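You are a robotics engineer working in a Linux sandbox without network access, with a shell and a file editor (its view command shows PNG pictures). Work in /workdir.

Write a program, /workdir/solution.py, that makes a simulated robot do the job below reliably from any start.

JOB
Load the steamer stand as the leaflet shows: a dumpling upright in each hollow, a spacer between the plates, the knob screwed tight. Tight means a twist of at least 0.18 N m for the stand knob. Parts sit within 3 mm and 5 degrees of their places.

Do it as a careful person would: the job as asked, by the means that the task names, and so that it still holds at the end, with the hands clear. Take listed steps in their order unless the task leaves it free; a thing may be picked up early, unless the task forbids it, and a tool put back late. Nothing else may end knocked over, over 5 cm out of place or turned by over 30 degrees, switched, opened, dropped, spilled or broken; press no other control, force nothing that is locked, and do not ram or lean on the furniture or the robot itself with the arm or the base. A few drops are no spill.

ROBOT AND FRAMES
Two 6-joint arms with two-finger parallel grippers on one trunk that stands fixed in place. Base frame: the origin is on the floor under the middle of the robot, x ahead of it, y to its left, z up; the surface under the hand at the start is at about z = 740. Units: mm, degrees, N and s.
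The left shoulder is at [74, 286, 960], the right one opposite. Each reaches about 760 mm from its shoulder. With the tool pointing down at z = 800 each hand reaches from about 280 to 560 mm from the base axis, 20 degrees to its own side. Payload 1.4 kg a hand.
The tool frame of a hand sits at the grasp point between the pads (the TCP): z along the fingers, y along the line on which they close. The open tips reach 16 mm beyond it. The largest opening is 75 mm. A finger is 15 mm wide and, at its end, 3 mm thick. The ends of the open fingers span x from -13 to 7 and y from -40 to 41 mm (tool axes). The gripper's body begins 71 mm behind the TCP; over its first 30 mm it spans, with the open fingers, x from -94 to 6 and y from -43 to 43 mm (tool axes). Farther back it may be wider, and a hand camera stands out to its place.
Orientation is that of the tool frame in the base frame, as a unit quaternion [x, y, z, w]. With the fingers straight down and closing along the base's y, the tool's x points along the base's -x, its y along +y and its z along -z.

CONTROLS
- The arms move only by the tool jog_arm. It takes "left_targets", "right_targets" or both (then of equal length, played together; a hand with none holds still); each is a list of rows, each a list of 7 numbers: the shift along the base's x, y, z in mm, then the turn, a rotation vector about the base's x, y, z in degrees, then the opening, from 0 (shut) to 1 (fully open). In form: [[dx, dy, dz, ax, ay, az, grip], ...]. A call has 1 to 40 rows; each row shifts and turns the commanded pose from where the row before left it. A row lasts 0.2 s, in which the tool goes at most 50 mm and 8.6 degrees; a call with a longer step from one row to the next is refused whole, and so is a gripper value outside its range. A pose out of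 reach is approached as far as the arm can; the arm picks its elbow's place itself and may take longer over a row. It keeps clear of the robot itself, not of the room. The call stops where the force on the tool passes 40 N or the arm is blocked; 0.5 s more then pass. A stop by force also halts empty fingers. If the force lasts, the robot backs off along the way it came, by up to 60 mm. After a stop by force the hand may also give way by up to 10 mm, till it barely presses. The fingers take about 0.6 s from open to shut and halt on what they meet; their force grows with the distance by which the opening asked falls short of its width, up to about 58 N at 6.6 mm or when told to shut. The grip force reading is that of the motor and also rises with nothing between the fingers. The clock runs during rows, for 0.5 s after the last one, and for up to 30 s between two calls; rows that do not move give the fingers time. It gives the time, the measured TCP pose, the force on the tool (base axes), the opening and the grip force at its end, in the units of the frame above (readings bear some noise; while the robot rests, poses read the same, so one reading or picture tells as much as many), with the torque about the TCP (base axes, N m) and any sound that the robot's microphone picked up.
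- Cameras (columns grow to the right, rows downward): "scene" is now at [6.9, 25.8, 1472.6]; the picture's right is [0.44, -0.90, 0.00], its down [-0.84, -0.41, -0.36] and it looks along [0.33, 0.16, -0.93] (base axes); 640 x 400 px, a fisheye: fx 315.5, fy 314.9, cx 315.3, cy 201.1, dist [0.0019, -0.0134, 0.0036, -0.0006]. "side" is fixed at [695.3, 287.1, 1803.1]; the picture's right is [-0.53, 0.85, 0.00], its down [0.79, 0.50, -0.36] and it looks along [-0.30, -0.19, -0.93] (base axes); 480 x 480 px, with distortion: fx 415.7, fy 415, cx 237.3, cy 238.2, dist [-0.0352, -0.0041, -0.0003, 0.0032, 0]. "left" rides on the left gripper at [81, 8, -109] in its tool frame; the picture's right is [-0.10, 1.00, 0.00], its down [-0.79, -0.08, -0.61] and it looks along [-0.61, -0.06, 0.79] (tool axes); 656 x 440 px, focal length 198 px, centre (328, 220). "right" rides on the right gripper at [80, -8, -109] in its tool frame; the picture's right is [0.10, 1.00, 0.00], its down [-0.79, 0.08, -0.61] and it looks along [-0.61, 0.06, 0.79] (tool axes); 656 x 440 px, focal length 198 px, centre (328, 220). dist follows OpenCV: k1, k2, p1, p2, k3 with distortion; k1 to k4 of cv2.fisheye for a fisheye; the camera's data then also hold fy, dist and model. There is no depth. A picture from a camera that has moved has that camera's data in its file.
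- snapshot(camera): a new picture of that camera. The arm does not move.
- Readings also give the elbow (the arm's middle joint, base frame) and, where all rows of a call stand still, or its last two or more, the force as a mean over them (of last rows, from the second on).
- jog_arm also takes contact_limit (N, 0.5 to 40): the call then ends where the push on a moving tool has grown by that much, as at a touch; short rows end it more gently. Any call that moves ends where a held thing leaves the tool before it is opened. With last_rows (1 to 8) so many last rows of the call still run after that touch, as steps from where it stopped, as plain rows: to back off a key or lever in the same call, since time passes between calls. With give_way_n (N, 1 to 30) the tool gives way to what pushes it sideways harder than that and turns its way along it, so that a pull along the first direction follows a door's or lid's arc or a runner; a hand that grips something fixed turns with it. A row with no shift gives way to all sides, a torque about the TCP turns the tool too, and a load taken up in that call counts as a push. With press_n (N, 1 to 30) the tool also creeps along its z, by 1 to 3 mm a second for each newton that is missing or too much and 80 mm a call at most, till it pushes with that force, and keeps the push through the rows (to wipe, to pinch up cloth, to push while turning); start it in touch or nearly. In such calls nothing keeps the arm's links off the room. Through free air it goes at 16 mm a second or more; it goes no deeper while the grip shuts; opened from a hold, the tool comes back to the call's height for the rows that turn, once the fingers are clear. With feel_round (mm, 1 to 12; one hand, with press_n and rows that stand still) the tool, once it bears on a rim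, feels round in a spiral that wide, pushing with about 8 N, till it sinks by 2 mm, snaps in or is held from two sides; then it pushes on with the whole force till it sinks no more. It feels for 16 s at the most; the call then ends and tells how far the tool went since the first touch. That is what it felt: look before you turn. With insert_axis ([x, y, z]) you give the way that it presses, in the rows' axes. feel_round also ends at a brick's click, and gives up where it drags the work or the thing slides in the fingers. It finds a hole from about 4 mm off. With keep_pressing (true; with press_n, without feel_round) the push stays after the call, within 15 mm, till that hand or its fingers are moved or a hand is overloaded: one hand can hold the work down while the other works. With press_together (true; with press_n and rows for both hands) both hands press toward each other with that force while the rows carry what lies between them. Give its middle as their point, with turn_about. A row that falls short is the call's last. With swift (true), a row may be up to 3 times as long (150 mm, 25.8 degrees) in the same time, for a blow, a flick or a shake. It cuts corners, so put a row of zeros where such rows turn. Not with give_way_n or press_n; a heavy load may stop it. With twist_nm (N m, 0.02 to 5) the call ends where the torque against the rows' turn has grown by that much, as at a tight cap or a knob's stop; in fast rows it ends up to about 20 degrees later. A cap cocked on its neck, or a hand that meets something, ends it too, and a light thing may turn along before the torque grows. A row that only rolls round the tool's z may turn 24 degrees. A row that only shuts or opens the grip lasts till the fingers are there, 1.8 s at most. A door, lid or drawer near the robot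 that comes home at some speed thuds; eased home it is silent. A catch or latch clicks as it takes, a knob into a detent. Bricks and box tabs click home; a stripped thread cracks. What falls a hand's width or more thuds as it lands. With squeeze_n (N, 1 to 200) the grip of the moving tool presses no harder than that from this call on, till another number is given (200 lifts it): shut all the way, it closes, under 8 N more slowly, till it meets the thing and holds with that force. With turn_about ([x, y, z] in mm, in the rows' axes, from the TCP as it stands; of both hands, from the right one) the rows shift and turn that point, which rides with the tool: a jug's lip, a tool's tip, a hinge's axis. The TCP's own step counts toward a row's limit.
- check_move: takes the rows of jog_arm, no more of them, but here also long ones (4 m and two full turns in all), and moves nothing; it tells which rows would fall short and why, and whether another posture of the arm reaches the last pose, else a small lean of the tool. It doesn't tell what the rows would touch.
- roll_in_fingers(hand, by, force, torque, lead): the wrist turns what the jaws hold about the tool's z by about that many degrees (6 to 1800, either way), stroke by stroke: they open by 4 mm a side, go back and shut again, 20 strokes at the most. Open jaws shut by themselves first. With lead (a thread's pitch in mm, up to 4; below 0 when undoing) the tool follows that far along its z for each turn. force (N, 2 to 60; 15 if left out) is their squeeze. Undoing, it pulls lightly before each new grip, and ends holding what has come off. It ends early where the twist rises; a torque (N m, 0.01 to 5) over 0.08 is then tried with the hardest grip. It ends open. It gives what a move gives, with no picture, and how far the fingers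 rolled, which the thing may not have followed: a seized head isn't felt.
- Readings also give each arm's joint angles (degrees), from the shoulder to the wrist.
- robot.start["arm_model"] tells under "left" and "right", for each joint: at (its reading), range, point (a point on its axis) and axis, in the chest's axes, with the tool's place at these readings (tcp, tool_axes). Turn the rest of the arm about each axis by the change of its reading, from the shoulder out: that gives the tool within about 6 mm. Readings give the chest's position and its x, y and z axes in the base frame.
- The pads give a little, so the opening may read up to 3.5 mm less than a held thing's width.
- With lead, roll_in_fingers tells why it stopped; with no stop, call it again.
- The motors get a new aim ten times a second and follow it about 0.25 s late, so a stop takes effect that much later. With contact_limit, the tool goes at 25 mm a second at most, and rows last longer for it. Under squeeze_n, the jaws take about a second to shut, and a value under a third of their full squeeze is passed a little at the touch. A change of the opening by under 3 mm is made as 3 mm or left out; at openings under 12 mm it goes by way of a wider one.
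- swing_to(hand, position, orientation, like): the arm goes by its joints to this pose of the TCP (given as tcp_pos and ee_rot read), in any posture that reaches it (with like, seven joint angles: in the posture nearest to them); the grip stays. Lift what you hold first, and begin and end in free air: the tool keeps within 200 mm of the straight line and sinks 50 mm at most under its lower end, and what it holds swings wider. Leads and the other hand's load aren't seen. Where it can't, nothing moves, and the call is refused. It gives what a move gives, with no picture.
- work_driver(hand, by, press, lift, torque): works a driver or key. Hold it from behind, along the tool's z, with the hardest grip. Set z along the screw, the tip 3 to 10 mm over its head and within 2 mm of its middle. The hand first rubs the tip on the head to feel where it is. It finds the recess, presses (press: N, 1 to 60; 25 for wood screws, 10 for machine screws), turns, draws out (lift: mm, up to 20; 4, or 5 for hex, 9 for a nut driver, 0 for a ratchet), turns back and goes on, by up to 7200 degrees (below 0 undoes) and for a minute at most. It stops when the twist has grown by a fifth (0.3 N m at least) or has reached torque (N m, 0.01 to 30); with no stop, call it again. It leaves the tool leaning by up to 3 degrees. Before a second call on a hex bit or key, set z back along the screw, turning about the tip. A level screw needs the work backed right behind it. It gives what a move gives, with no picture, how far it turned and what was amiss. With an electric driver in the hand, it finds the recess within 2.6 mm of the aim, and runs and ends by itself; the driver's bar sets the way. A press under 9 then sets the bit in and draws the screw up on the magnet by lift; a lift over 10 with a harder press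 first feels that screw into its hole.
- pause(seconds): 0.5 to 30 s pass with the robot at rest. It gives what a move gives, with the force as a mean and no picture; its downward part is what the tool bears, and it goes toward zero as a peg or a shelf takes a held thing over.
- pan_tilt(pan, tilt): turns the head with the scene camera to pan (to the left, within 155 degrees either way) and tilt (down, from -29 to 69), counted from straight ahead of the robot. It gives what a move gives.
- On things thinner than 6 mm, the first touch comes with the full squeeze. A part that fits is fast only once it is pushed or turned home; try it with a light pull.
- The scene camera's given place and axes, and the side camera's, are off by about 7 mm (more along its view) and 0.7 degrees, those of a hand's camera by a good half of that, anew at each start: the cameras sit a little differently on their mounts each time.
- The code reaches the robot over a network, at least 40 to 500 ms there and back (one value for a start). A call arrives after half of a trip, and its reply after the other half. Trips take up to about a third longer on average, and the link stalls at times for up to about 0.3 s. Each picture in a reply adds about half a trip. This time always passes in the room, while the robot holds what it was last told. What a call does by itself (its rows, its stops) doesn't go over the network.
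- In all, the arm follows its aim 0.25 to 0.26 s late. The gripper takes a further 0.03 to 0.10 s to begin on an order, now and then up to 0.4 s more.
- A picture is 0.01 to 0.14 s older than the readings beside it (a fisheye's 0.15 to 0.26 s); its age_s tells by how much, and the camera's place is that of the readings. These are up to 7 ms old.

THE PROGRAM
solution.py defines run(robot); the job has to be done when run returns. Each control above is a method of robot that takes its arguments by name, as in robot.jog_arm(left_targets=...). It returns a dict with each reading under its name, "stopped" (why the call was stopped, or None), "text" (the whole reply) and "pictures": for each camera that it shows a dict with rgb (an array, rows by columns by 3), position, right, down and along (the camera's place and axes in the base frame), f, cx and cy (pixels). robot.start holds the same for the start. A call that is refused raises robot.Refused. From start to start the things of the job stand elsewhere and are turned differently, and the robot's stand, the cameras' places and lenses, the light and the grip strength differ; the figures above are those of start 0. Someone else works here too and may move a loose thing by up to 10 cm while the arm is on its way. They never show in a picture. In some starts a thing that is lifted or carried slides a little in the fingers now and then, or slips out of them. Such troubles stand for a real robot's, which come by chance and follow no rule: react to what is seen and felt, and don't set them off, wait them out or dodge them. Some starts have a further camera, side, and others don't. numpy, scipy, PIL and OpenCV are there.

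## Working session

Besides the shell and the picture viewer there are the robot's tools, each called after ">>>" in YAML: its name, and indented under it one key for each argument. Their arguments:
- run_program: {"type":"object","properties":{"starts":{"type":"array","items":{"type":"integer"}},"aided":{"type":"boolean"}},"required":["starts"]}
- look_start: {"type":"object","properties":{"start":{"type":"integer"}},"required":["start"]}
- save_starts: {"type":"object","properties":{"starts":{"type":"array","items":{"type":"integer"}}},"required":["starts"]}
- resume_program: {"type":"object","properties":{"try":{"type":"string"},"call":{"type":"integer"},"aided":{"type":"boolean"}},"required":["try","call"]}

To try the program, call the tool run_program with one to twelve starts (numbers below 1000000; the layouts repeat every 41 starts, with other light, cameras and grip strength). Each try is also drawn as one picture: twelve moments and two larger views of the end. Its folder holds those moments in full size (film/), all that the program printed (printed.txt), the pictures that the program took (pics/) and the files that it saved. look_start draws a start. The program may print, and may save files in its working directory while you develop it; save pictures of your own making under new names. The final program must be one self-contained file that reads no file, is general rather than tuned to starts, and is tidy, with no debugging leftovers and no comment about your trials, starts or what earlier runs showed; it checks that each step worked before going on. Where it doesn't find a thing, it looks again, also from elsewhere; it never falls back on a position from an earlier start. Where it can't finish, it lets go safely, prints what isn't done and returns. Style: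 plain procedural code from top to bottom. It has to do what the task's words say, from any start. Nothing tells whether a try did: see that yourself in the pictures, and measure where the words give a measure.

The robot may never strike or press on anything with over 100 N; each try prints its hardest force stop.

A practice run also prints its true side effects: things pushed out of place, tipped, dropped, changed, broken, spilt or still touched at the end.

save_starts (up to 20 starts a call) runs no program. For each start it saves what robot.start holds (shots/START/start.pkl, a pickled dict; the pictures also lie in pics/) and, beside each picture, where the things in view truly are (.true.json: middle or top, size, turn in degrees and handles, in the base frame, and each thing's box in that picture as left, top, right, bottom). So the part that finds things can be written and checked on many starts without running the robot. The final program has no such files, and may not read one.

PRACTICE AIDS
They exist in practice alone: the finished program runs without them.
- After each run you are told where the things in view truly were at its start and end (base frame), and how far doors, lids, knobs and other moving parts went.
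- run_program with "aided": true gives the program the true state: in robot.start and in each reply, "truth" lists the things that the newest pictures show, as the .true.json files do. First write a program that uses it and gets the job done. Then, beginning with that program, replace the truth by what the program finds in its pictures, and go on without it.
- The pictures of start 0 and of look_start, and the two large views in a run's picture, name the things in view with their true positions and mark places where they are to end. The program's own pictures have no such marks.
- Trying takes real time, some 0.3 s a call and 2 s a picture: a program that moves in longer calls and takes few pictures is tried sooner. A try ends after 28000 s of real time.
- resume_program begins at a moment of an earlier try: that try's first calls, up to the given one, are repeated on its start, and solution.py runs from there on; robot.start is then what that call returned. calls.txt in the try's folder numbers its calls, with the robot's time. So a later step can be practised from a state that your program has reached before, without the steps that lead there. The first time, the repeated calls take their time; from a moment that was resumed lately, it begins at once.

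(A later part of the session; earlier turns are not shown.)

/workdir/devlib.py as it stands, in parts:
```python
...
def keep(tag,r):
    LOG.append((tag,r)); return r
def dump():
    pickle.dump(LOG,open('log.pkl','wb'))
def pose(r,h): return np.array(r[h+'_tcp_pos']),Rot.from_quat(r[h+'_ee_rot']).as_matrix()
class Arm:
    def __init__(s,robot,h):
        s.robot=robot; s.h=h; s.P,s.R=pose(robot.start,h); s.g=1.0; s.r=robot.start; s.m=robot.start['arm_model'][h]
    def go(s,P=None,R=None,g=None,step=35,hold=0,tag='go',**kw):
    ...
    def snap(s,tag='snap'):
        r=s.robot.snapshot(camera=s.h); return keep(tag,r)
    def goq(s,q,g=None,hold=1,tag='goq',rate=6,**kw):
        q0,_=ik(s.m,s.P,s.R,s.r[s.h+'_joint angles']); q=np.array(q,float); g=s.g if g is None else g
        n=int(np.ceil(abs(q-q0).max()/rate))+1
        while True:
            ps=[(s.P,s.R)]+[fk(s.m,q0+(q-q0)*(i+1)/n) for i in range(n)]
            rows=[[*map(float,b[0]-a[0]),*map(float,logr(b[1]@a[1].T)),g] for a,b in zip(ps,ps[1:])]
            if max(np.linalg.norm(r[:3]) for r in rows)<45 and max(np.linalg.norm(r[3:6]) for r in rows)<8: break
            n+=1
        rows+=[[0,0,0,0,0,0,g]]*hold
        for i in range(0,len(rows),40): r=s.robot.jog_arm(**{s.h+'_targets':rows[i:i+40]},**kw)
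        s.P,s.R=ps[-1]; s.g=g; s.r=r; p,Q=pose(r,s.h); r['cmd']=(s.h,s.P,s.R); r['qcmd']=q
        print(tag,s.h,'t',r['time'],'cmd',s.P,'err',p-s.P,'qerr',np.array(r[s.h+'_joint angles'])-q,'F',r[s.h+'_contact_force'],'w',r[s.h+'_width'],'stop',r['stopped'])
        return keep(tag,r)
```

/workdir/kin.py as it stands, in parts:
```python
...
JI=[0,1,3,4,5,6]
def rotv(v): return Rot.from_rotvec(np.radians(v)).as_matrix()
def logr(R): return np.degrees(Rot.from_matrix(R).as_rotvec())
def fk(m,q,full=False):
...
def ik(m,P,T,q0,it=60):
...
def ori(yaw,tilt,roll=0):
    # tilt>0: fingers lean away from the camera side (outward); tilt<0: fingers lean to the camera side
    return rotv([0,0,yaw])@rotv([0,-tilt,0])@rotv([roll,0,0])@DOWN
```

```bash
cd /workdir
cat > ex1.py <<'E'
def run(robot):
    keep('start',robot.start)
    rng=np.random.default_rng(1)
    try:
        st=[t for t in robot.start['truth'] if t['name']=='steamer stand'][0]['centre']
        A={h:Arm(robot,h) for h in ('left','right')}
        A['left'].goq([-30,-10,0,100,70,90,0]); A['right'].goq([-30,-10,0,100,70,90,0])
        for pan,tilt in ((0,55),(25,55)):
            keep('pt',robot.pan_tilt(pan=pan,tilt=tilt)); robot.pause(seconds=.5); keep('scene',robot.snapshot(camera='scene'))
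        for h,s in (('left',1),('right',-1)):
            a=A[h]; n=0; qp=np.array([-30,-10,0,100,70,90,0.])
            while n<36:
                az=rng.uniform(-45,10)*s+ (10 if s>0 else 0); r=rng.uniform(330,560); z=rng.uniform(830,1000)
                P=np.array([60+r*np.cos(np.radians(az)),300*s+r*np.sin(np.radians(az)),z])
                R=ori(az+rng.uniform(-100,100),rng.uniform(-20,35),rng.uniform(-5,5))
                q,e=ik(a.m,P,R,[0,30,0,80,60,90,0])
                if e>.5 or q[4]>84 or abs(q[6])>112 or q[3]<15: continue
                ok=True
                for f in np.linspace(0,1,15):
                    p,T=fk(a.m,qp+(q-qp)*f)
                    for pt in ([0,0,16],[88,0,-121],[-94,0,-65]):
                        w=p+T@pt
                        if w[2]<810 or (np.hypot(*(w[:2]-st[:2]))<130 and w[2]<945) or w[0]>st[0]+130: ok=False
                if not ok: continue
                a.goq(q,hold=2,tag='c',g=[1,1,.5][n%3]); a.snap('c'); qp=q; n+=1
            a.goq((qp+[-30,-10,0,100,70,90,0])/2+[0,-10,0,0,0,0,0]); a.goq([-30,-10,0,100,70,90,0])
    finally: dump()
E
sed -i "s/print(tag,s.h,'t',r\['time'\],'cmd',s.P,'err',p-s.P,'qerr'/QUIET or print(tag,s.h,'t',r['time'],'cmd',s.P,'err',p-s.P,'qerr'/; s/^LOG=\[\]/LOG=[]; QUIET=True/" devlib.py
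cat kin.py devlib.py ex1.py > solution.py
```

```text
(no output)
```

>>> run_program:
  starts: [0,1,8]
  aided: true

```text
start 0: the program ran to its end; ended at 304 s after 156 calls; force stops 0; side effects: none; picture: runs/006_start0/film.png
truly, at the start (base frame, mm): steamer stand middle [475.0, 20.0, 824.0], turned 41.0 degrees; steamer plate middle [346.0, 215.0, 754.0], turned -90.0 degrees; rice dumpling middle [315.0, -153.0, 764.0], turned -86.0 degrees; rice dumpling middle [319.0, -221.0, 764.0], turned -49.0 degrees; rice dumpling middle [324.0, -288.0, 764.0], turned -12.0 degrees; rice dumpling middle [328.0, -356.0, 764.0], turned 25.0 degrees; brass spacer middle [636.0, -52.0, 752.0], turned -112.0 degrees; steamer plate middle [382.0, 470.0, 754.0], turned -95.0 degrees; rice dumpling middle [382.0, -148.0, 764.0], turned -49.0 degrees; rice dumpling middle [387.0, -216.0, 764.0], turned -12.0 degrees; rice dumpling middle [392.0, -284.0, 764.0], turned 25.0 degrees; rice dumpling middle [396.0, -352.0, 764.0], turned 62.0 degrees; brass spacer middle [605.0, -131.0, 752.0], turned -62.0 degrees; steamer plate middle [518.0, 315.0, 754.0], turned -50.0 degrees; rice dumpling middle [450.0, -144.0, 764.0], turned -12.0 degrees; rice dumpling middle [455.0, -211.0, 764.0], turned 25.0 degrees
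truly, at the end (base frame, mm): steamer stand middle [475.0, 20.0, 824.0], turned 41.0 degrees; steamer plate middle [346.0, 215.0, 754.0], turned -90.0 degrees; rice dumpling middle [315.0, -153.0, 764.0], turned -86.0 degrees; rice dumpling middle [319.0, -221.0, 764.0], turned -49.0 degrees; rice dumpling middle [324.0, -288.0, 764.0], turned -12.0 degrees; rice dumpling middle [328.0, -356.0, 764.0], turned 25.0 degrees; brass spacer middle [636.0, -52.0, 752.0], turned -112.0 degrees; steamer plate middle [382.0, 470.0, 754.0], turned -95.0 degrees; rice dumpling middle [382.0, -148.0, 764.0], turned -49.0 degrees; rice dumpling middle [387.0, -216.0, 764.0], turned -12.0 degrees; rice dumpling middle [392.0, -284.0, 764.0], turned 25.0 degrees; rice dumpling middle [396.0, -352.0, 764.0], turned 62.0 degrees; brass spacer middle [605.0, -131.0, 752.0], turned -62.0 degrees; steamer plate middle [569.0, 247.0, 754.0], turned -50.0 degrees; rice dumpling middle [450.0, -144.0, 764.0], turned -12.0 degrees; rice dumpling middle [455.0, -211.0, 764.0], turned 25.0 degrees

start 1: the program ran to its end; ended at 336 s after 156 calls; force stops 0; side effects: none; picture: runs/006_start1/film.png
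truly, at the start (base frame, mm): steamer stand middle [531.0, 56.0, 824.0], turned -94.0 degrees; steamer plate middle [395.0, 244.0, 754.0], turned -78.0 degrees; rice dumpling middle [365.0, -96.0, 764.0], turned -89.0 degrees; rice dumpling middle [367.0, -164.0, 764.0], turned -52.0 degrees; rice dumpling middle [368.0, -232.0, 764.0], turned -15.0 degrees; rice dumpling middle [370.0, -300.0, 764.0], turned 22.0 degrees; brass spacer middle [714.0, 39.0, 752.0], turned 58.0 degrees; steamer plate middle [396.0, 465.0, 754.0], turned -70.0 degrees; rice dumpling middle [433.0, -94.0, 764.0], turned -52.0 degrees; rice dumpling middle [435.0, -162.0, 764.0], turned -15.0 degrees; rice dumpling middle [436.0, -230.0, 764.0], turned 22.0 degrees; rice dumpling middle [438.0, -298.0, 764.0], turned 59.0 degrees; brass spacer middle [685.0, -156.0, 752.0], turned -118.0 degrees; steamer plate middle [578.0, 367.0, 754.0], turned -44.0 degrees; rice dumpling middle [501.0, -92.0, 764.0], turned -15.0 degrees; rice dumpling middle [503.0, -160.0, 764.0], turned 22.0 degrees
truly, at the end (base frame, mm): steamer stand middle [531.0, 56.0, 824.0], turned -94.0 degrees; steamer plate middle [395.0, 244.0, 754.0], turned -78.0 degrees; rice dumpling middle [365.0, -96.0, 764.0], turned -89.0 degrees; rice dumpling middle [367.0, -164.0, 764.0], turned -52.0 degrees; rice dumpling middle [368.0, -232.0, 764.0], turned -15.0 degrees; rice dumpling middle [370.0, -300.0, 764.0], turned 22.0 degrees; brass spacer middle [714.0, 39.0, 752.0], turned 58.0 degrees; steamer plate middle [396.0, 465.0, 754.0], turned -70.0 degrees; rice dumpling middle [433.0, -94.0, 764.0], turned -52.0 degrees; rice dumpling middle [435.0, -162.0, 764.0], turned -15.0 degrees; rice dumpling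 middle [436.0, -230.0, 764.0], turned 22.0 degrees; rice dumpling middle [438.0, -298.0, 764.0], turned 59.0 degrees; brass spacer middle [685.0, -156.0, 752.0], turned -118.0 degrees; steamer plate middle [578.0, 367.0, 754.0], turned -44.0 degrees; rice dumpling middle [501.0, -92.0, 764.0], turned -15.0 degrees; rice dumpling middle [503.0, -160.0, 764.0], turned 22.0 degrees

start 8: the program ran to its end; ended at 311 s after 156 calls; force stops 0; side effects: none; picture: runs/006_start8/film.png
truly, at the start (base frame, mm): steamer stand middle [468.0, 92.0, 824.0], turned 7.0 degrees; steamer plate middle [271.0, 275.0, 754.0], turned -91.0 degrees; rice dumpling middle [274.0, -70.0, 764.0], turned -89.0 degrees; rice dumpling middle [275.0, -138.0, 764.0], turned -52.0 degrees; rice dumpling middle [276.0, -206.0, 764.0], turned -15.0 degrees; rice dumpling middle [278.0, -274.0, 764.0], turned 22.0 degrees; brass spacer middle [584.0, -35.0, 752.0], turned -11.0 degrees; steamer plate middle [331.0, 512.0, 754.0], turned -73.0 degrees; rice dumpling middle [342.0, -69.0, 764.0], turned -52.0 degrees; rice dumpling middle [343.0, -137.0, 764.0], turned -15.0 degrees; rice dumpling middle [344.0, -205.0, 764.0], turned 22.0 degrees; rice dumpling middle [346.0, -273.0, 764.0], turned 59.0 degrees; brass spacer middle [615.0, -98.0, 752.0], turned -116.0 degrees; steamer plate middle [463.0, 346.0, 754.0], turned -27.0 degrees; rice dumpling middle [410.0, -67.0, 764.0], turned -15.0 degrees; rice dumpling middle [411.0, -135.0, 764.0], turned 22.0 degrees
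truly, at the end (base frame, mm): steamer stand middle [468.0, 92.0, 824.0], turned 7.0 degrees; steamer plate middle [271.0, 275.0, 754.0], turned -91.0 degrees; rice dumpling middle [274.0, -70.0, 764.0], turned -89.0 degrees; rice dumpling middle [275.0, -138.0, 764.0], turned -52.0 degrees; rice dumpling middle [276.0, -206.0, 764.0], turned -15.0 degrees; rice dumpling middle [278.0, -274.0, 764.0], turned 22.0 degrees; brass spacer middle [584.0, -35.0, 752.0], turned -11.0 degrees; steamer plate middle [331.0, 512.0, 754.0], turned -73.0 degrees; rice dumpling middle [342.0, -69.0, 764.0], turned -52.0 degrees; rice dumpling middle [343.0, -137.0, 764.0], turned -15.0 degrees; rice dumpling middle [344.0, -205.0, 764.0], turned 22.0 degrees; rice dumpling middle [346.0, -273.0, 764.0], turned 59.0 degrees; brass spacer middle [615.0, -98.0, 752.0], turned -116.0 degrees; steamer plate middle [463.0, 346.0, 754.0], turned -27.0 degrees; rice dumpling middle [410.0, -67.0, 764.0], turned -15.0 degrees; rice dumpling middle [411.0, -135.0, 764.0], turned 22.0 degrees
```

```bash
cd /workdir; cat > slam0.py <<'E'
import pickle,sys,cv2,numpy as np,time
from kin import *
np.set_printoptions(precision=2,suppress=True,linewidth=170)
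TZ=740.
def cam(p): return np.array(p['position'],float),Rot.from_matrix(np.array([p['right'],p['down'],p['along']]).T).as_matrix()
def load(run):
    L=pickle.load(open(f'{run}/log.pkl','rb')); V=[]; last=None
    for t,r in L:
        if 'left_tcp_pos' in r: last=r
        if t=='start': continue
        for c,p in r.get('pictures',{}).items():
            if c in('left','right'): V.append(dict(h=c,p=p,r=last,tag=t))
    return L,V
def redmask(rgb):
    f=cv2.GaussianBlur(rgb.astype('f4'),(0,0),1.2)+4
    r,g,b=f[...,0],f[...,1],f[...,2]
    m=(r>1.28*g)&(b>0.62*g)&(r>25)
    return cv2.morphologyEx(m.astype('u1'),cv2.MORPH_OPEN,np.ones((3,3)))
def texture(rgb):
    m=cv2.erode(redmask(rgb),np.ones((5,5))).astype('f4')
    g=np.log(rgb.astype('f4')@np.array([.5,.35,.15],'f4')+5)
    return g,m
def ortho(g,m,C,R,p,x0,y0,nx,ny,res):
    X,Y=np.meshgrid(x0+res*np.arange(nx),y0+res*np.arange(ny))
    c=(np.dstack([X,Y,np.full_like(X,TZ)])-C)@R
    z=np.maximum(c[...,2],1); u=(c[...,0]/z*p['f']+p['cx']-.5).astype('f4'); v=(c[...,1]/z*p['f']+p['cy']-.5).astype('f4')
    o=cv2.remap(g,u,v,cv2.INTER_CUBIC); k=cv2.remap(m,u,v,cv2.INTER_LINEAR)>.99
    d=np.linalg.norm(c,axis=2); gs=z**1.5/p['f']/np.sqrt(C[2]-TZ)
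    k&=(c[...,2]>20)&(gs<2.6)&(d<3.2*(C[2]-TZ))
    k=k.astype('f4')
    bl=lambda s: cv2.GaussianBlur(o*k,(0,0),s/res)/(cv2.GaussianBlur(k,(0,0),s/res)+1e-6)
    return (bl(1.0)-bl(9))*k,k
def feats(v,C,R):
    g,m=texture(v['p']['rgb']); res=1.25; x0,y0=C[0]-450,C[1]-450
    o,k=ortho(g,m,C,R,v['p'],x0,y0,720,720,res)
    if k.sum()<100: return np.zeros((0,2)),np.zeros((0,2)),None
    sd=o[k>0].std(); im=np.clip(128+o/sd*45,0,255).astype('u1')
    kp,de=cv2.SIFT_create(1500,contrastThreshold=0.03,enable_precise_upscale=True).detectAndCompute(im,cv2.erode(k.astype('u1'),np.ones((9,9))))
    W=np.array([q.pt for q in kp]).reshape(-1,2)*res+[x0,y0]
    c=(np.c_[W,np.full(len(W),TZ)]-C)@R
    v['im']=im
    return W,c[:,:2]/c[:,2:],de
def hit(C,R,n):
    d=np.c_[n,np.ones(len(n))]@R.T
    return (C+d*((TZ-C[2])/d[:,2])[:,None])[:,:2]
def match(a,b,gate):
    if a['de'] is None or b['de'] is None or len(a['W'])<10 or len(b['W'])<10: return None
    D=np.linalg.norm(a['W'][:,None]-b['W'][None],axis=2)<gate
    S=(a['de']**2).sum(1)[:,None]+(b['de']**2).sum(1)[None]-2*a['de']@b['de'].T
    S[~D]=1e9; j=S.argmin(1); s=np.partition(S,1,axis=1)[:,:2]
    i=np.where((s[:,0]<.6*s[:,1])&(s[:,0]<250**2))[0]; j=j[i]
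    if len(i)<12: return None
    H,inl=cv2.findHomography(a['W'][i],b['W'][j],cv2.RANSAC,1.5)
    if H is None or inl.sum()<12: return None
    inl=inl.ravel()>0
    return i[inl],j[inl]
if __name__=='__main__':
    run=sys.argv[1]; L,V=load(run); t=time.time()
    for v in V:
        v['C0'],v['R0']=cam(v['p']); v['W'],v['n'],v['de']=feats(v,v['C0'],v['R0'])
    print('feat',time.time()-t,[len(v['W']) for v in V])
    cv2.imwrite('v/a.png',np.hstack([V[3]['im'],V[4]['im']]))
    E=[]
    for i in range(len(V)):
        for j in range(i):
            m=match(V[i],V[j],70)
            if m: E.append((i,j,V[i]['n'][m[0]],V[j]['n'][m[1]]))
    print('match',time.time()-t,len(E),np.percentile([len(e[2]) for e in E],[10,50,90]))
    pickle.dump(([{k:v[k] for k in('h','r','C0','R0')} for v in V],E),open(f'{run}/edges.pkl','wb'))
E
python3 slam0.py runs/006_start0
```

```text
feat 13.717049360275269 [1202, 1272, 1232, 1291, 1273, 1220, 1216, 1326, 1190, 1319, 1298, 1319, 1249, 1183, 1300, 1375, 1263, 1355, 1330, 1190, 1278, 1279, 1226, 1227, 1306, 1299, 1186, 1363, 1304, 1259, 1267, 1188, 1304, 1285, 1290, 1227, 1308, 1354, 1265, 1335, 1321, 1315, 1339, 1236, 1320, 1280, 1330, 1250, 1242, 1300, 1292, 1330, 1308, 1365, 1277, 1260, 1297, 1293, 1245, 1222, 1348, 1296, 1273, 1302, 1309, 1300, 1323, 1353, 1326, 1360, 1338, 1327]
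match 176.32271075248718 1717 [ 38.  159.  346.4]
```

View /workdir/v/a.png

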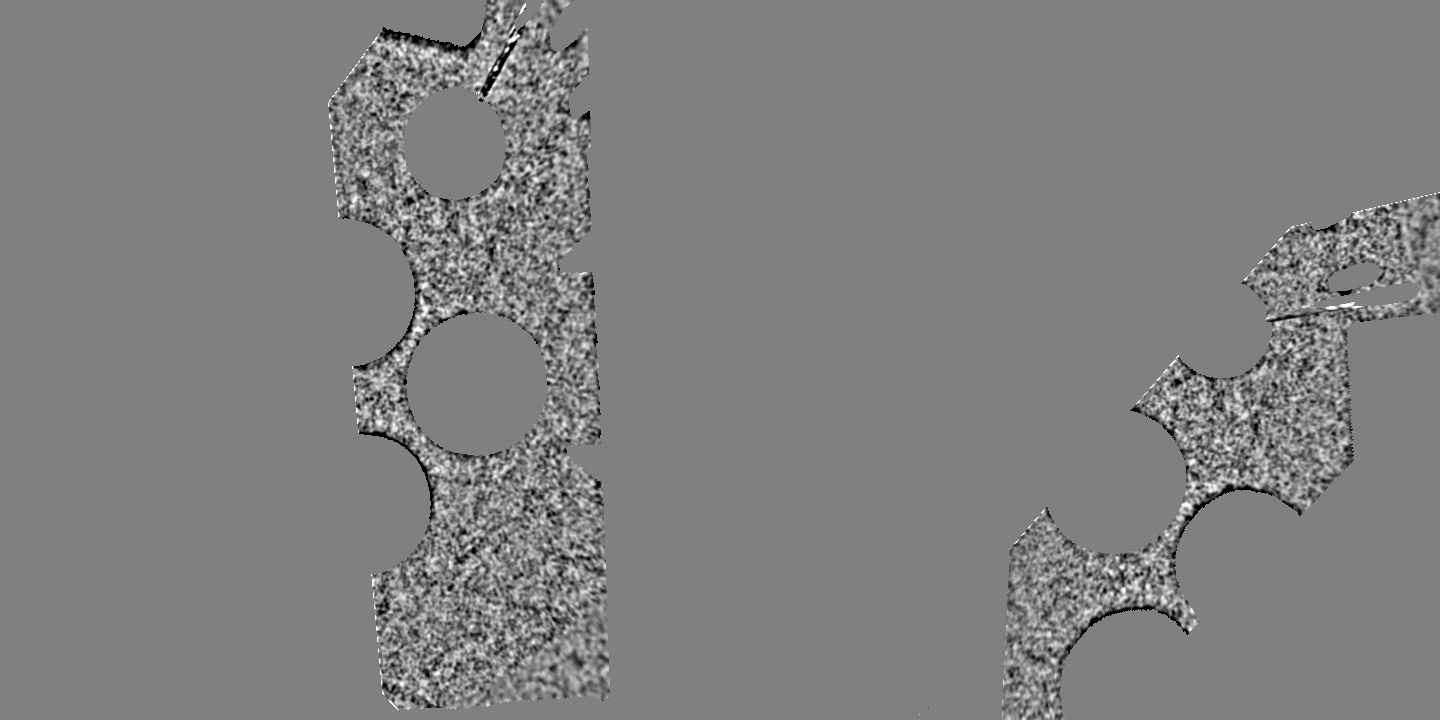

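```bash
cd /workdir; ls; cat > ba0.py <<'E'
from slam0 import *
def hitJ(C,R,n):
    d=np.c_[n,np.ones(len(n))]@R.T; s=(TZ-C[2])/d[:,2]; w=d*s[:,None]
    A=np.zeros((len(n),2,3)); A[:,0,0]=1; A[:,1,1]=1; A[:,:,2]=-d[:,:2]/d[:,2:]
    K=np.zeros((len(n),3,3)); K[:,0,1]=w[:,2];K[:,0,2]=-w[:,1];K[:,1,0]=-w[:,2];K[:,1,2]=w[:,0];K[:,2,0]=w[:,1];K[:,2,1]=-w[:,0]
    return (C+w)[:,:2],np.concatenate([A,A@K*np.pi/180],2),np.linalg.norm(w,axis=1)
def ba(V,E):
    N=len(V)
    for v in V: v['C'],v['R']=v['C0'].copy(),v['R0'].copy()
    for it in range(12):
        H=np.zeros((6*N,6*N)); g=np.zeros(6*N); rs=[]
        for i,j,a,b in E:
            a=a[:60];b=b[:60]
            pa,Ja,da=hitJ(V[i]['C'],V[i]['R'],a); pb,Jb,db=hitJ(V[j]['C'],V[j]['R'],b)
            e=pa-pb; n=np.linalg.norm(e,axis=1); rs.append(n)
            # scale-free residual
            hi,hj=V[i]['C'][2]-TZ,V[j]['C'][2]-TZ; hm=(hi+hj)/2
            Ja=Ja.copy();Jb=Jb.copy(); Ja[:,:,2]-=e/hm/2; Jb[:,:,2]+=e/hm/2
            w=1/(0.25+n**2/(1 if it>3 else 400))
            J=np.concatenate([Ja,-Jb],2); ix=np.r_[6*i:6*i+6,6*j:6*j+6]
            H[np.ix_(ix,ix)]+=np.einsum('n,nki,nkj->ij',w,J,J); g[ix]+=np.einsum('n,nki,nk->i',w,J,e)
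        for i,v in enumerate(V):
            w=np.array([1/100]*3+[1/100]*3); e=np.r_[v['C']-v['C0'],logr(v['R']@v['R0'].T)]
            H[6*i+np.arange(6),6*i+np.arange(6)]+=w; g[6*i:6*i+6]+=w*e
        d=-np.linalg.solve(H,g).reshape(N,6)
        for v,x in zip(V,d): v['C']=v['C']+x[:3]; v['R']=rotv(x[3:])@v['R']
    print('res',np.percentile(np.concatenate(rs),[50,90,99]))
    S=np.sqrt(np.diag(np.linalg.inv(H))).reshape(N,6)
    return S
if __name__=='__main__':
    run=sys.argv[1]; V,E=pickle.load(open(f'{run}/edges.pkl','rb')); S=ba(V,E)
    pickle.dump(V,open(f'{run}/poses.pkl','wb'))
    if len(sys.argv)>2:
      for v,s in list(zip(V,S))[::5]:
        h=v['h']; P=np.array(v['r'][h+'_tcp_pos']); D=v['R']@v['R0'].T
        print(h,np.array(v['r'][h+'_joint angles'])[JI],'dC',v['C']-v['C0'],'dTCP',v['C']+D@(P-v['C0'])-P,'dR',logr(D),s[3:5])
E
python3 ba0.py runs/006_start0 v
sed -i 's/for j in range(i):/for j in range(i):\n            if (i+j)%3: continue/' slam0.py
(python3 slam0.py runs/006_start1 >/dev/null; python3 ba0.py runs/006_start1) & (python3 slam0.py runs/006_start8 > /dev/null; python3 ba0.py runs/006_start8); wait
```

```text
aik.py
devlib.py
ex1.py
kin.py
lst.py
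pics
runs
shots
show.py
slam0.py
solution.py
start0
v
res [0.32 0.76 1.3 ]
left [-13.3  35.3  69.4  77.5  69.4 -97.1] dC [ 6.67 -0.65 12.5 ] dTCP [4.92 2.22 8.2 ] dR [ 2.38 -4.19 -3.77] [0.01 0.01]
left [ 23.9   3.2 111.2  46.8 108.1  45.1] dC [-6.11  4.23  3.33] dTCP [ 0.03 -2.15 11.31] dR [ 1.02 -3.59 -3.65] [0.   0.01]
left [ -4.   17.5 104.3  43.6  85.5 -16.3] dC [3.41 8.02 4.07] dTCP [6.68 4.71 9.53] dR [ 2.19 -3.71 -3.57] [0.01 0.01]
left [-15.2  47.8  46.3  70.3  72.8 -42.4] dC [6.45 6.05 7.76] dTCP [ 6.87  3.91 10.46] dR [ 2.91 -3.64 -3.33] [0.01 0.01]
left [  8.6  50.   64.9  61.6 107.4 -84.9] dC [ -0.93 -10.21   7.36] dTCP [ 2.81 -7.55  6.52] dR [ 1.22 -2.83 -3.52] [0.01 0.01]
left [ -2.9  10.   96.6  63.6 118.5  67.7] dC [-8.49  6.45  6.72] dTCP [ 1.76  4.73 12.  ] dR [ 1.54 -2.61 -3.83] [0.02 0.01]
left [-7.2 48.5 53.2 79.7 88.7 38. ] dC [-5.72  9.57 -2.47] dTCP [5.14 8.37 3.51] dR [ 1.67 -3.96 -3.83] [0.01 0.01]
left [ 13.8  24.6  81.3  60.5  80.1 -35.8] dC [ 3.64 -2.42  6.42] dTCP [ 4.15 -4.47  9.1 ] dR [ 1.34 -4.33 -3.58] [0.01 0.01]
right [21.6 40.9 70.  38.5 91.9 -0.4] dC [ 6.64 -4.43 -4.24] dTCP [  3.89  -6.9  -11.76] dR [-2.81  2.58  0.18] [0.01 0.01]
right [  1.7  20.4 104.8  41.6  95.7  39.5] dC [-0.59 -1.59 -4.91] dTCP [-4.41 -2.08 -8.44] dR [-1.04  2.9   0.73] [0.01 0.01]
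right [19.9 44.3 42.1 73.8 95.2 21.4] dC [ 3.19 -2.36 -4.89] dTCP [ -0.25  -4.96 -10.04] dR [-2.6   2.48  0.48] [0.01 0.01]
right [ 21.9  13.3  87.1  74.1  83.  -86. ] dC [ 2.05  5.19 -5.45] dTCP [-3.12  0.42 -8.04] dR [-2.46  2.18  0.88] [0.01 0.01]
right [ 18.4  51.9  49.5  74.   88.6 -68.4] dC [ 4.64 -1.1  -4.67] dTCP [-1.09 -5.2  -7.96] dR [-2.19  2.64  0.52] [0.01 0.01]
right [ 6.9 27.5 85.7 71.7 81.9 41.2] dC [ 0.45  0.8  -5.81] dTCP [-3.68 -1.01 -7.39] dR [-1.26  2.13  0.86] [0.01 0.01]
right [ 23.9  -1.1 119.5  32.6  72.4 -27.3] dC [ 3.67  1.08 -4.39] dTCP [  2.06  -1.68 -12.27] dR [-3.1   1.77  0.01] [0.01 0.01]
res [0.4  0.88 1.34]
res [0.42 0.96 1.48]
```

```bash
cd /workdir; cat > fit0.py <<'E'
from slam0 import *
from scipy.optimize import least_squares
M=pickle.load(open('shots/0/start.pkl','rb'))['arm_model']
def grav(m,q):
    P,T,ax,pt=fk(m,q,True)
    ms=[(1,1.3,(pt[1]+pt[2])/2),(2,1.0,(pt[2]+pt[3])/2),(3,.45,pt[4]),(4,.4,P+T@[-44,0,-190]),(5,.7,P+T@[-42,0,-100])]
    return np.array([sum(np.cross(c-pt[j],[0,0,-9.81e-3*w])@ax[j] for k,w,c in ms if k>=j) for j in range(6)])
def prep(V):
    prev={}
    for v in V:
        h=v['h']; m=M[h]; r=v['r']; P=np.array(r[h+'_tcp_pos']); R=Rot.from_quat(r[h+'_ee_rot']).as_matrix()
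        v['mc']=R.T@(v['C0']-P); v['mR']=R.T@v['R0']; v['P']=P; v['Rt']=R
    for h in ('left','right'):
        vs=[v for v in V if v['h']==h]; mc=np.mean([v['mc'] for v in vs],0); mR=Rot.from_matrix([v['mR'] for v in vs]).mean().as_matrix()
        qp=np.array([-30,-10,0,100,70,90,0.])
        for v in vs:
            v['mc'],v['mR']=mc,mR; R=v['R0']@mR.T
            q=np.array(v['r'][h+'_joint angles'],float)
            for _ in range(3):
                p,t,ax,pt=fk(M[h],q,True); J=np.vstack([np.cross(ax,p-pt).T*np.pi/180,ax.T]); q[JI]+=np.linalg.solve(J,np.r_[v['P']-p,logr(R@t.T)])
            v['q']=q; v['tau']=grav(M[h],q); v['dir']=np.sign(q-qp)[JI]; qp=q
def model(v,x):
    q=v['q'].copy(); q[JI]+=x[:6]+x[6:12]*v['tau']+x[12:18]*np.tanh(v['tau']/.03)+x[18:24]*v['dir']+x[36:42]*np.radians(q[JI]-np.array([0,30,80,60,90,0]))
    P,T=fk(M[v['h']],q); B=rotv(x[33:36]); b=np.array([60,300 if v['h']=='left' else -300,920])
    P=b+B@(P-b)+x[30:33]; T=B@T
    return P+T@(v['mc']+x[24:27]),T@rotv(x[27:30])@v['mR']
def fit(V,sig):
    def res(z):
        G=rotv([0,0,z[2]]); o=np.array([400,0,TZ]); out=[]
        for v in V:
            x=z[4:46] if v['h']=='left' else z[46:]
            C,R=model(v,x*sig); Ct=o+G@(v['C']-o)*(1+z[3]/100)+[z[0],z[1],0]
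            out.append(np.r_[Ct-C,logr(G@v['R']@R.T)*5])
        return np.array(out)
    s=least_squares(lambda z:np.r_[res(z).ravel()*2,z[4:]],np.zeros(88),max_nfev=8)
    r=res(s.x); r[:,3:]/=5
    return s.x,r
if __name__=='__main__':
  for run in sys.argv[1:]:
    V=pickle.load(open(f'{run}/poses.pkl','rb')); prep(V)
    for name,on in [('off+mount',[1,0,0,0,1,0,0]),('+grav',[1,1,0,0,1,0,0]),('+play',[1,1,1,1,1,0,0]),('+base,gain',[1,1,1,1,1,1,1])]:
        sig=np.r_[[3]*6,[.5]*6,[.5]*6,[.5]*6,[4]*3,[.5]*3,[3]*3,[1]*3,[1]*6]*np.repeat(on,6)
        z,r=fit(V,sig); print(run,name,'rms',r[:36].std(0),r[36:].std(0),'gauge',z[:4])
        if name in('+play',) or (name[1]=='b' and run==sys.argv[1]):
            for x in(z[4:46]*sig,z[46:]*sig): print('   ',*[x[i*6:i*6+6] for i in range(7) if on[i]])
E
python3 fit0.py runs/006_start0 > o0.txt & python3 fit0.py runs/006_start1 runs/006_start8 | grep -v '+grav\|+base' | cut -c1-260 | head -12; wait; cat o0.txt
```

```text
runs/006_start1 off+mount rms [0.84 1.12 0.7  0.24 0.15 0.17] [0.65 1.03 0.81 0.19 0.15 0.18] gauge [-3.68  4.04  0.24 -0.73]
runs/006_start1 +play rms [0.73 0.82 0.36 0.18 0.1  0.1 ] [0.46 0.62 0.6  0.18 0.09 0.08] gauge [-3.18  4.76  0.28 -0.98]
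    [-0.57  0.16 -0.44  1.97  0.13 -1.58] [0.   0.01 0.1  0.43 0.74 0.01] [-0.    0.   -0.01  0.07 -0.01  0.28] [-0.13 -0.1  -0.04 -0.01 -0.1  -0.06] [0.62 0.02 2.37 0.19 0.56 0.04]
    [ 0.51 -0.03 -0.26 -0.09 -0.2   0.53] [-0.    0.01  0.09  0.35  0.15  0.01] [ 0.   -0.   -0.01  0.51  0.06  0.35] [-0.15 -0.07 -0.02 -0.04 -0.1  -0.05] [-2.53  0.86  7.9  -0.36 -0.06 -0.01]
    [-0.59 -0.16  0.37  2.35  0.07 -1.66] [ 0.    0.09 -0.08  0.54 -0.01  0.01] [-0.   -0.    0.01  0.08  0.06  0.2 ] [-0.13 -0.1  -0.02 -0.01 -0.08 -0.06] [0.49 0.06 2.8  0.24 0.52 0.05] [ 0.09 -0.81 -2.73  0.08 -0.75  0.06] [ 0.08 -0.33 -0.05 -0.13 -0.37 -0.
    [ 0.3  -0.27  0.61  0.24 -0.53  0.46] [-0.    0.07 -0.06  0.57 -0.02  0.  ] [-0.   -0.01  0.02  0.32  0.05  0.12] [-0.16 -0.07 -0.01 -0.05 -0.11 -0.05] [-2.58  0.85  8.07 -0.37 -0.14 -0.01] [-0.09  0.81 -1.98 -0.1  -0.73  0.03] [ 0.12 -0.21 -0.01  0.13 -0.
runs/006_start8 off+mount rms [0.82 1.15 0.58 0.19 0.14 0.17] [0.94 0.92 0.61 0.18 0.17 0.18] gauge [-2.5   1.73  0.58  0.13]
runs/006_start8 +play rms [0.63 0.95 0.43 0.13 0.09 0.1 ] [0.64 0.57 0.48 0.12 0.08 0.11] gauge [-2.1   1.69  0.58 -0.01]
    [-0.84 -0.31 -0.45  0.1  -1.17  1.45] [ 0.    0.02  0.19  0.37  0.26 -0.01] [ 0.   -0.01 -0.01  0.02  0.07 -0.18] [-0.12 -0.05 -0.01 -0.04 -0.08 -0.04] [ 2.12 -0.76 -4.43  0.16  0.15 -0.01]
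    [-0.38 -0.17 -1.09 -0.33 -1.68  0.98] [-0.    0.02  0.24  0.3  -0.07  0.01] [ 0.   -0.   -0.03  0.14  0.09  0.24] [-0.13 -0.06 -0.07 -0.03 -0.1  -0.07] [-1.52 -0.18  3.83  0.38  0.32  0.04]
runs/006_start0 off+mount rms [0.61 1.1  0.79 0.3  0.15 0.18] [0.66 1.19 0.85 0.28 0.19 0.17] gauge [  3.86 -17.57  -1.87  -0.09]
runs/006_start0 +grav rms [0.64 1.08 0.78 0.29 0.14 0.18] [0.62 1.18 0.74 0.26 0.11 0.17] gauge [  3.77 -17.78  -1.92  -0.14]
runs/006_start0 +play rms [0.52 0.84 0.78 0.28 0.12 0.12] [0.6  0.64 0.59 0.24 0.1  0.11] gauge [  4.53 -17.08  -1.85  -0.35]
    [ 3.34  0.33 -1.02 -3.27  1.41 -2.58] [ 0.   -0.01  0.04  0.18  0.51 -0.  ] [ 0.    0.01 -0.03  0.05 -0.02 -0.04] [-0.12 -0.07 -0.04 -0.06 -0.04 -0.05] [-5.34  0.43 -2.8   0.21  0.04  0.05]
    [-2.36  0.24 -0.82  2.5   1.28 -1.24] [ 0.    0.01  0.07  0.52  0.82 -0.01] [ 0.    0.01 -0.02  0.35 -0.03 -0.24] [-0.16 -0.07  0.   -0.03 -0.15 -0.06] [-1.75 -0.1   9.47 -0.2   0.08 -0.03]
runs/006_start0 +base,gain rms [0.24 0.47 0.2  0.03 0.04 0.08] [0.31 0.4  0.31 0.04 0.05 0.06] gauge [  2.44 -16.88  -1.8   -0.54]
    [ 2.77  0.35  0.01 -3.6   1.01 -2.71] [-0.    0.08 -0.06  0.46  0.04 -0.01] [-0.    0.01  0.    0.1   0.08 -0.22] [-0.12 -0.04 -0.03 -0.02 -0.07 -0.04] [-5.21  0.57 -0.53  0.25 -0.01  0.05] [-0.49 -1.59  1.48  0.32 -1.23 -0.31] [ 0.03 -0.22  0.1   0.05 -0.3  -0.02]
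    [-2.33  0.32  0.08  2.66  0.89 -1.43] [-0.    0.09 -0.06  0.75  0.1   0.  ] [0.   0.01 0.   0.33 0.03 0.08] [-0.17 -0.08  0.   -0.04 -0.09 -0.06] [-1.9  -0.1   9.39 -0.22 -0.01 -0.03] [ 0.49  1.59 -2.81 -0.13 -1.29 -0.26] [ 0.16 -0.22  0.08  0.18 -0.4  -0.  ]
```

```bash
cd /workdir
cat > fr0.py <<'E'
from fit0 import *
for run in sys.argv[1:]:
    V=pickle.load(open(f'{run}/poses.pkl','rb')); prep(V)
    for h in('left','right'):
        vs=[v for v in V if v['h']==h]
        qc=np.array([v['r']['qcmd'] for v in vs])[:,JI]; q=np.array([v['q'] for v in vs])[:,JI]; tau=np.array([v['tau'] for v in vs])
        dq=np.diff(qc,axis=0); e=(q-qc)[1:]; tau=tau[1:]; out=[]
        for j in range(6):
            k=abs(dq[:,j])>4; s=np.sign(dq[k,j]); A=np.c_[np.ones(k.sum()),-s,tau[k,j]-tau[k,j].mean()]
            c=np.linalg.lstsq(A,e[k,j],rcond=None)[0]; out.append('b%5.2f d%4.2f g%5.2f s%4.2f'%(*c,(e[k,j]-A@c).std()))
        print(run[-6:],h[0],' | '.join(out))
E
python3 fr0.py runs/006_start0 runs/006_start1 runs/006_start8
cat > ex1.py <<'E'
def qof(a,r):
    p,R=pose(r,a.h); return np.array(r[a.h+'_joint angles'])[JI]
def run(robot):
    try:
        a=Arm(robot,'left')
        q0,_=ik(a.m,np.array([400,350,900.]),ori(0,0),[0,30,0,80,60,90,0])
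        a.goq(q0,hold=2)
        q=q0.copy(); sg=np.array([1,1,0,1,1,1,1.])
        for k,d in enumerate([.3]*10+[-.3]*14+[.1]*10+[2]+[0]*3):
            q=q+d*sg; r=a.goq(q,hold=0,rate=100)
            print(k,round(r['time'],1),'cmd %.1f'%(q-q0)[0],np.round(qof(a,r)-q0[JI],1),r['left_tcp_pos'],r['left_contact_force'])
        r=robot.pause(seconds=3); print(np.round(qof(a,r)-q0[JI],1),r['left_tcp_pos'])
    finally: dump()
E
cat kin.py devlib.py ex1.py > solution.py
```

```text
start0 l b 0.06 d0.20 g 0.00 s0.17 | b 0.04 d1.23 g 0.09 s0.26 | b 0.05 d0.73 g-0.20 s0.40 | b 0.21 d0.44 g 0.77 s0.27 | b-0.09 d0.65 g 0.74 s0.16 | b 0.14 d0.64 g-82.71 s0.18
start0 r b 0.06 d0.26 g 0.00 s0.16 | b 0.10 d1.13 g-0.02 s0.31 | b-0.01 d0.73 g-0.49 s0.40 | b 0.22 d0.60 g 0.44 s0.26 | b 0.01 d0.61 g 1.07 s0.11 | b 0.10 d0.68 g78.03 s0.15
start1 l b 0.08 d0.21 g 0.00 s0.19 | b-0.24 d1.40 g-0.05 s0.40 | b 0.69 d1.09 g 0.11 s0.55 | b-0.26 d0.61 g 0.01 s0.35 | b 0.09 d0.73 g 0.31 s0.16 | b 0.16 d0.67 g22.17 s0.14
start1 r b-0.01 d0.24 g 0.00 s0.18 | b 0.15 d1.33 g 0.02 s0.22 | b-0.18 d0.60 g-0.32 s0.46 | b 0.24 d0.58 g 0.53 s0.32 | b-0.10 d0.66 g 2.21 s0.13 | b 0.07 d0.65 g-23.85 s0.15
start8 l b 0.09 d0.28 g 0.00 s0.13 | b-0.16 d1.39 g 0.06 s0.27 | b 0.42 d0.92 g-0.36 s0.43 | b-0.04 d0.67 g 0.31 s0.33 | b-0.05 d0.65 g 1.70 s0.12 | b 0.10 d0.69 g-43.92 s0.14
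start8 r b-0.06 d0.25 g 0.00 s0.18 | b 0.02 d1.23 g-0.01 s0.27 | b 0.29 d0.83 g 0.34 s0.52 | b-0.12 d0.64 g-0.52 s0.40 | b-0.02 d0.72 g 0.85 s0.15 | b 0.09 d0.71 g-35.24 s0.15
```

>>> run_program:
  starts: [0]
  aided: true

```text
start 0: the program ran to its end; ended at 44 s after 40 calls; force stops 0; side effects: none; picture: runs/007_start0/film.png
truly, at the start (base frame, mm): steamer stand middle [475.0, 20.0, 824.0], turned 41.0 degrees; steamer plate middle [346.0, 215.0, 754.0], turned -90.0 degrees; rice dumpling middle [315.0, -153.0, 764.0], turned -86.0 degrees; rice dumpling middle [319.0, -221.0, 764.0], turned -49.0 degrees; rice dumpling middle [324.0, -288.0, 764.0], turned -12.0 degrees; rice dumpling middle [328.0, -356.0, 764.0], turned 25.0 degrees; brass spacer middle [636.0, -52.0, 752.0], turned -112.0 degrees; steamer plate middle [382.0, 470.0, 754.0], turned -95.0 degrees; rice dumpling middle [382.0, -148.0, 764.0], turned -49.0 degrees; rice dumpling middle [387.0, -216.0, 764.0], turned -12.0 degrees; rice dumpling middle [392.0, -284.0, 764.0], turned 25.0 degrees; rice dumpling middle [396.0, -352.0, 764.0], turned 62.0 degrees; brass spacer middle [605.0, -131.0, 752.0], turned -62.0 degrees; steamer plate middle [518.0, 315.0, 754.0], turned -50.0 degrees; rice dumpling middle [450.0, -144.0, 764.0], turned -12.0 degrees; rice dumpling middle [455.0, -211.0, 764.0], turned 25.0 degrees
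truly, at the end (base frame, mm): steamer stand middle [475.0, 20.0, 824.0], turned 41.0 degrees; steamer plate middle [346.0, 215.0, 754.0], turned -90.0 degrees; rice dumpling middle [315.0, -153.0, 764.0], turned -86.0 degrees; rice dumpling middle [319.0, -221.0, 764.0], turned -49.0 degrees; rice dumpling middle [324.0, -288.0, 764.0], turned -12.0 degrees; rice dumpling middle [328.0, -356.0, 764.0], turned 25.0 degrees; brass spacer middle [636.0, -52.0, 752.0], turned -112.0 degrees; steamer plate middle [382.0, 470.0, 754.0], turned -95.0 degrees; rice dumpling middle [382.0, -148.0, 764.0], turned -49.0 degrees; rice dumpling middle [387.0, -216.0, 764.0], turned -12.0 degrees; rice dumpling middle [392.0, -284.0, 764.0], turned 25.0 degrees; rice dumpling middle [396.0, -352.0, 764.0], turned 62.0 degrees; brass spacer middle [605.0, -131.0, 752.0], turned -62.0 degrees; steamer plate middle [518.0, 315.0, 754.0], turned -50.0 degrees; rice dumpling middle [450.0, -144.0, 764.0], turned -12.0 degrees; rice dumpling middle [455.0, -211.0, 764.0], turned 25.0 degrees
 3.0 [2.7 1.8 2.5 2.4 2.4 2.4] [376.7, 336.8, 884.9] [-0.6, 0.4, 1.2]
10 13.8 cmd 2.7 [2.6 1.9 2.5 2.4 2.4 2.4] [376.4, 337.4, 884.2] [-0.6, 0.2, 0.9]
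11 14.8 cmd 2.4 [2.5 1.9 2.4 2.4 2.4 2.4] [376.3, 338.2, 884.2] [-1.3, -0.1, -0.4]
12 15.7 cmd 2.1 [2.3 1.9 2.5 2.3 2.4 2.4] [376.7, 338.9, 884.3] [1.2, 0.2, 0.5]
13 16.7 cmd 1.8 [2.  1.9 2.4 2.2 2.3 2.3] [377.3, 340.3, 884.1] [-1.0, -0.2, -0.5]
14 17.7 cmd 1.5 [1.8 1.9 2.4 2.  1.9 2.2] [378.1, 341.0, 883.8] [-1.1, -0.5, 0.2]
15 18.6 cmd 1.2 [1.6 1.9 2.2 1.7 1.7 1.8] [379.9, 341.8, 884.0] [-0.5, -0.3, 0.2]
16 19.6 cmd 0.9 [1.3 1.9 1.9 1.3 1.5 1.5] [383.2, 343.6, 884.5] [-0.2, -0.6, -0.8]
17 20.6 cmd 0.6 [0.7 1.9 1.5 1.  1.1 1.2] [385.9, 346.0, 885.6] [0.8, -0.1, -0.8]
18 21.6 cmd 0.3 [0.6 1.6 1.3 0.6 0.8 0.7] [389.1, 346.9, 887.2] [-0.6, 0.1, -0.5]
19 22.5 cmd 0.0 [0.3 1.5 0.6 0.5 0.7 0.6] [393.0, 348.5, 889.8] [0.4, 0.8, -0.9]
20 23.5 cmd -0.3 [-0.1  1.   0.5  0.3  0.1  0.3] [395.0, 349.8, 892.6] [0.9, -0.5, -0.8]
21 24.5 cmd -0.6 [-0.4  0.9  0.1  0.1 -0.3 -0.2] [398.0, 351.3, 894.8] [-0.1, -0.1, -0.6]
22 25.4 cmd -0.9 [-0.6  0.6 -0.2 -0.2 -0.4 -0.3] [400.9, 352.6, 896.9] [0.4, -0.1, -1.5]
23 26.5 cmd -1.2 [-1.   0.2 -0.2 -0.7 -0.8 -0.5] [402.9, 354.4, 898.7] [0.2, -0.3, -1.5]
24 27.5 cmd -1.1 [-1.   0.  -0.2 -1.  -0.8 -0.8] [404.5, 354.9, 899.9] [-0.6, -1.0, -1.0]
25 28.5 cmd -1.0 [-1.   0.  -0.2 -1.  -0.8 -0.7] [404.6, 354.8, 900.0] [1.0, 0.2, 0.5]
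26 29.4 cmd -0.9 [-0.9  0.  -0.2 -1.  -0.7 -0.7] [404.7, 354.4, 900.1] [0.0, 0.4, -0.3]
27 30.4 cmd -0.8 [-0.9  0.  -0.2 -0.9 -0.7 -0.7] [404.6, 354.4, 900.2] [0.4, -0.3, -0.9]
28 31.4 cmd -0.7 [-0.9 -0.1 -0.2 -1.  -0.7 -0.7] [404.6, 354.2, 900.2] [1.4, 0.4, 0.4]
29 32.4 cmd -0.6 [-0.7  0.  -0.2 -0.8 -0.7 -0.7] [404.4, 353.5, 900.1] [0.4, -0.4, -1.2]
30 33.3 cmd -0.5 [-0.7  0.  -0.2 -0.8 -0.7 -0.7] [404.4, 353.3, 900.2] [0.0, 0.7, -0.9]
31 34.3 cmd -0.4 [-0.7  0.  -0.2 -0.7 -0.7 -0.7] [404.0, 353.1, 900.3] [0.7, 0.4, 0.7]
32 35.3 cmd -0.3 [-0.6  0.  -0.2 -0.5 -0.6 -0.7] [403.3, 352.4, 900.6] [-0.9, -0.2, -0.2]
33 36.2 cmd -0.2 [-0.5 -0.1 -0.2 -0.5 -0.6 -0.7] [403.2, 351.9, 900.6] [1.0, -0.2, 0.3]
34 37.2 cmd 1.8 [1.8 0.8 1.  1.4 1.2 1.3] [389.5, 340.2, 893.2] [-0.7, 0.4, 0.1]
35 38.2 cmd 1.8 [1.9 0.8 1.  1.5 1.4 1.5] [388.6, 340.7, 893.4] [-0.2, 0.3, 0.5]
36 39.1 cmd 1.8 [1.9 0.9 1.  1.5 1.4 1.5] [388.6, 340.7, 893.3] [-0.2, 0.1, 0.2]
37 40.1 cmd 1.8 [1.9 0.9 1.1 1.5 1.4 1.5] [388.5, 340.6, 893.2] [0.0, 0.4, 0.5]
[1.9 0.9 1.1 1.5 1.4 1.5] [388.2, 340.5, 892.9]
```

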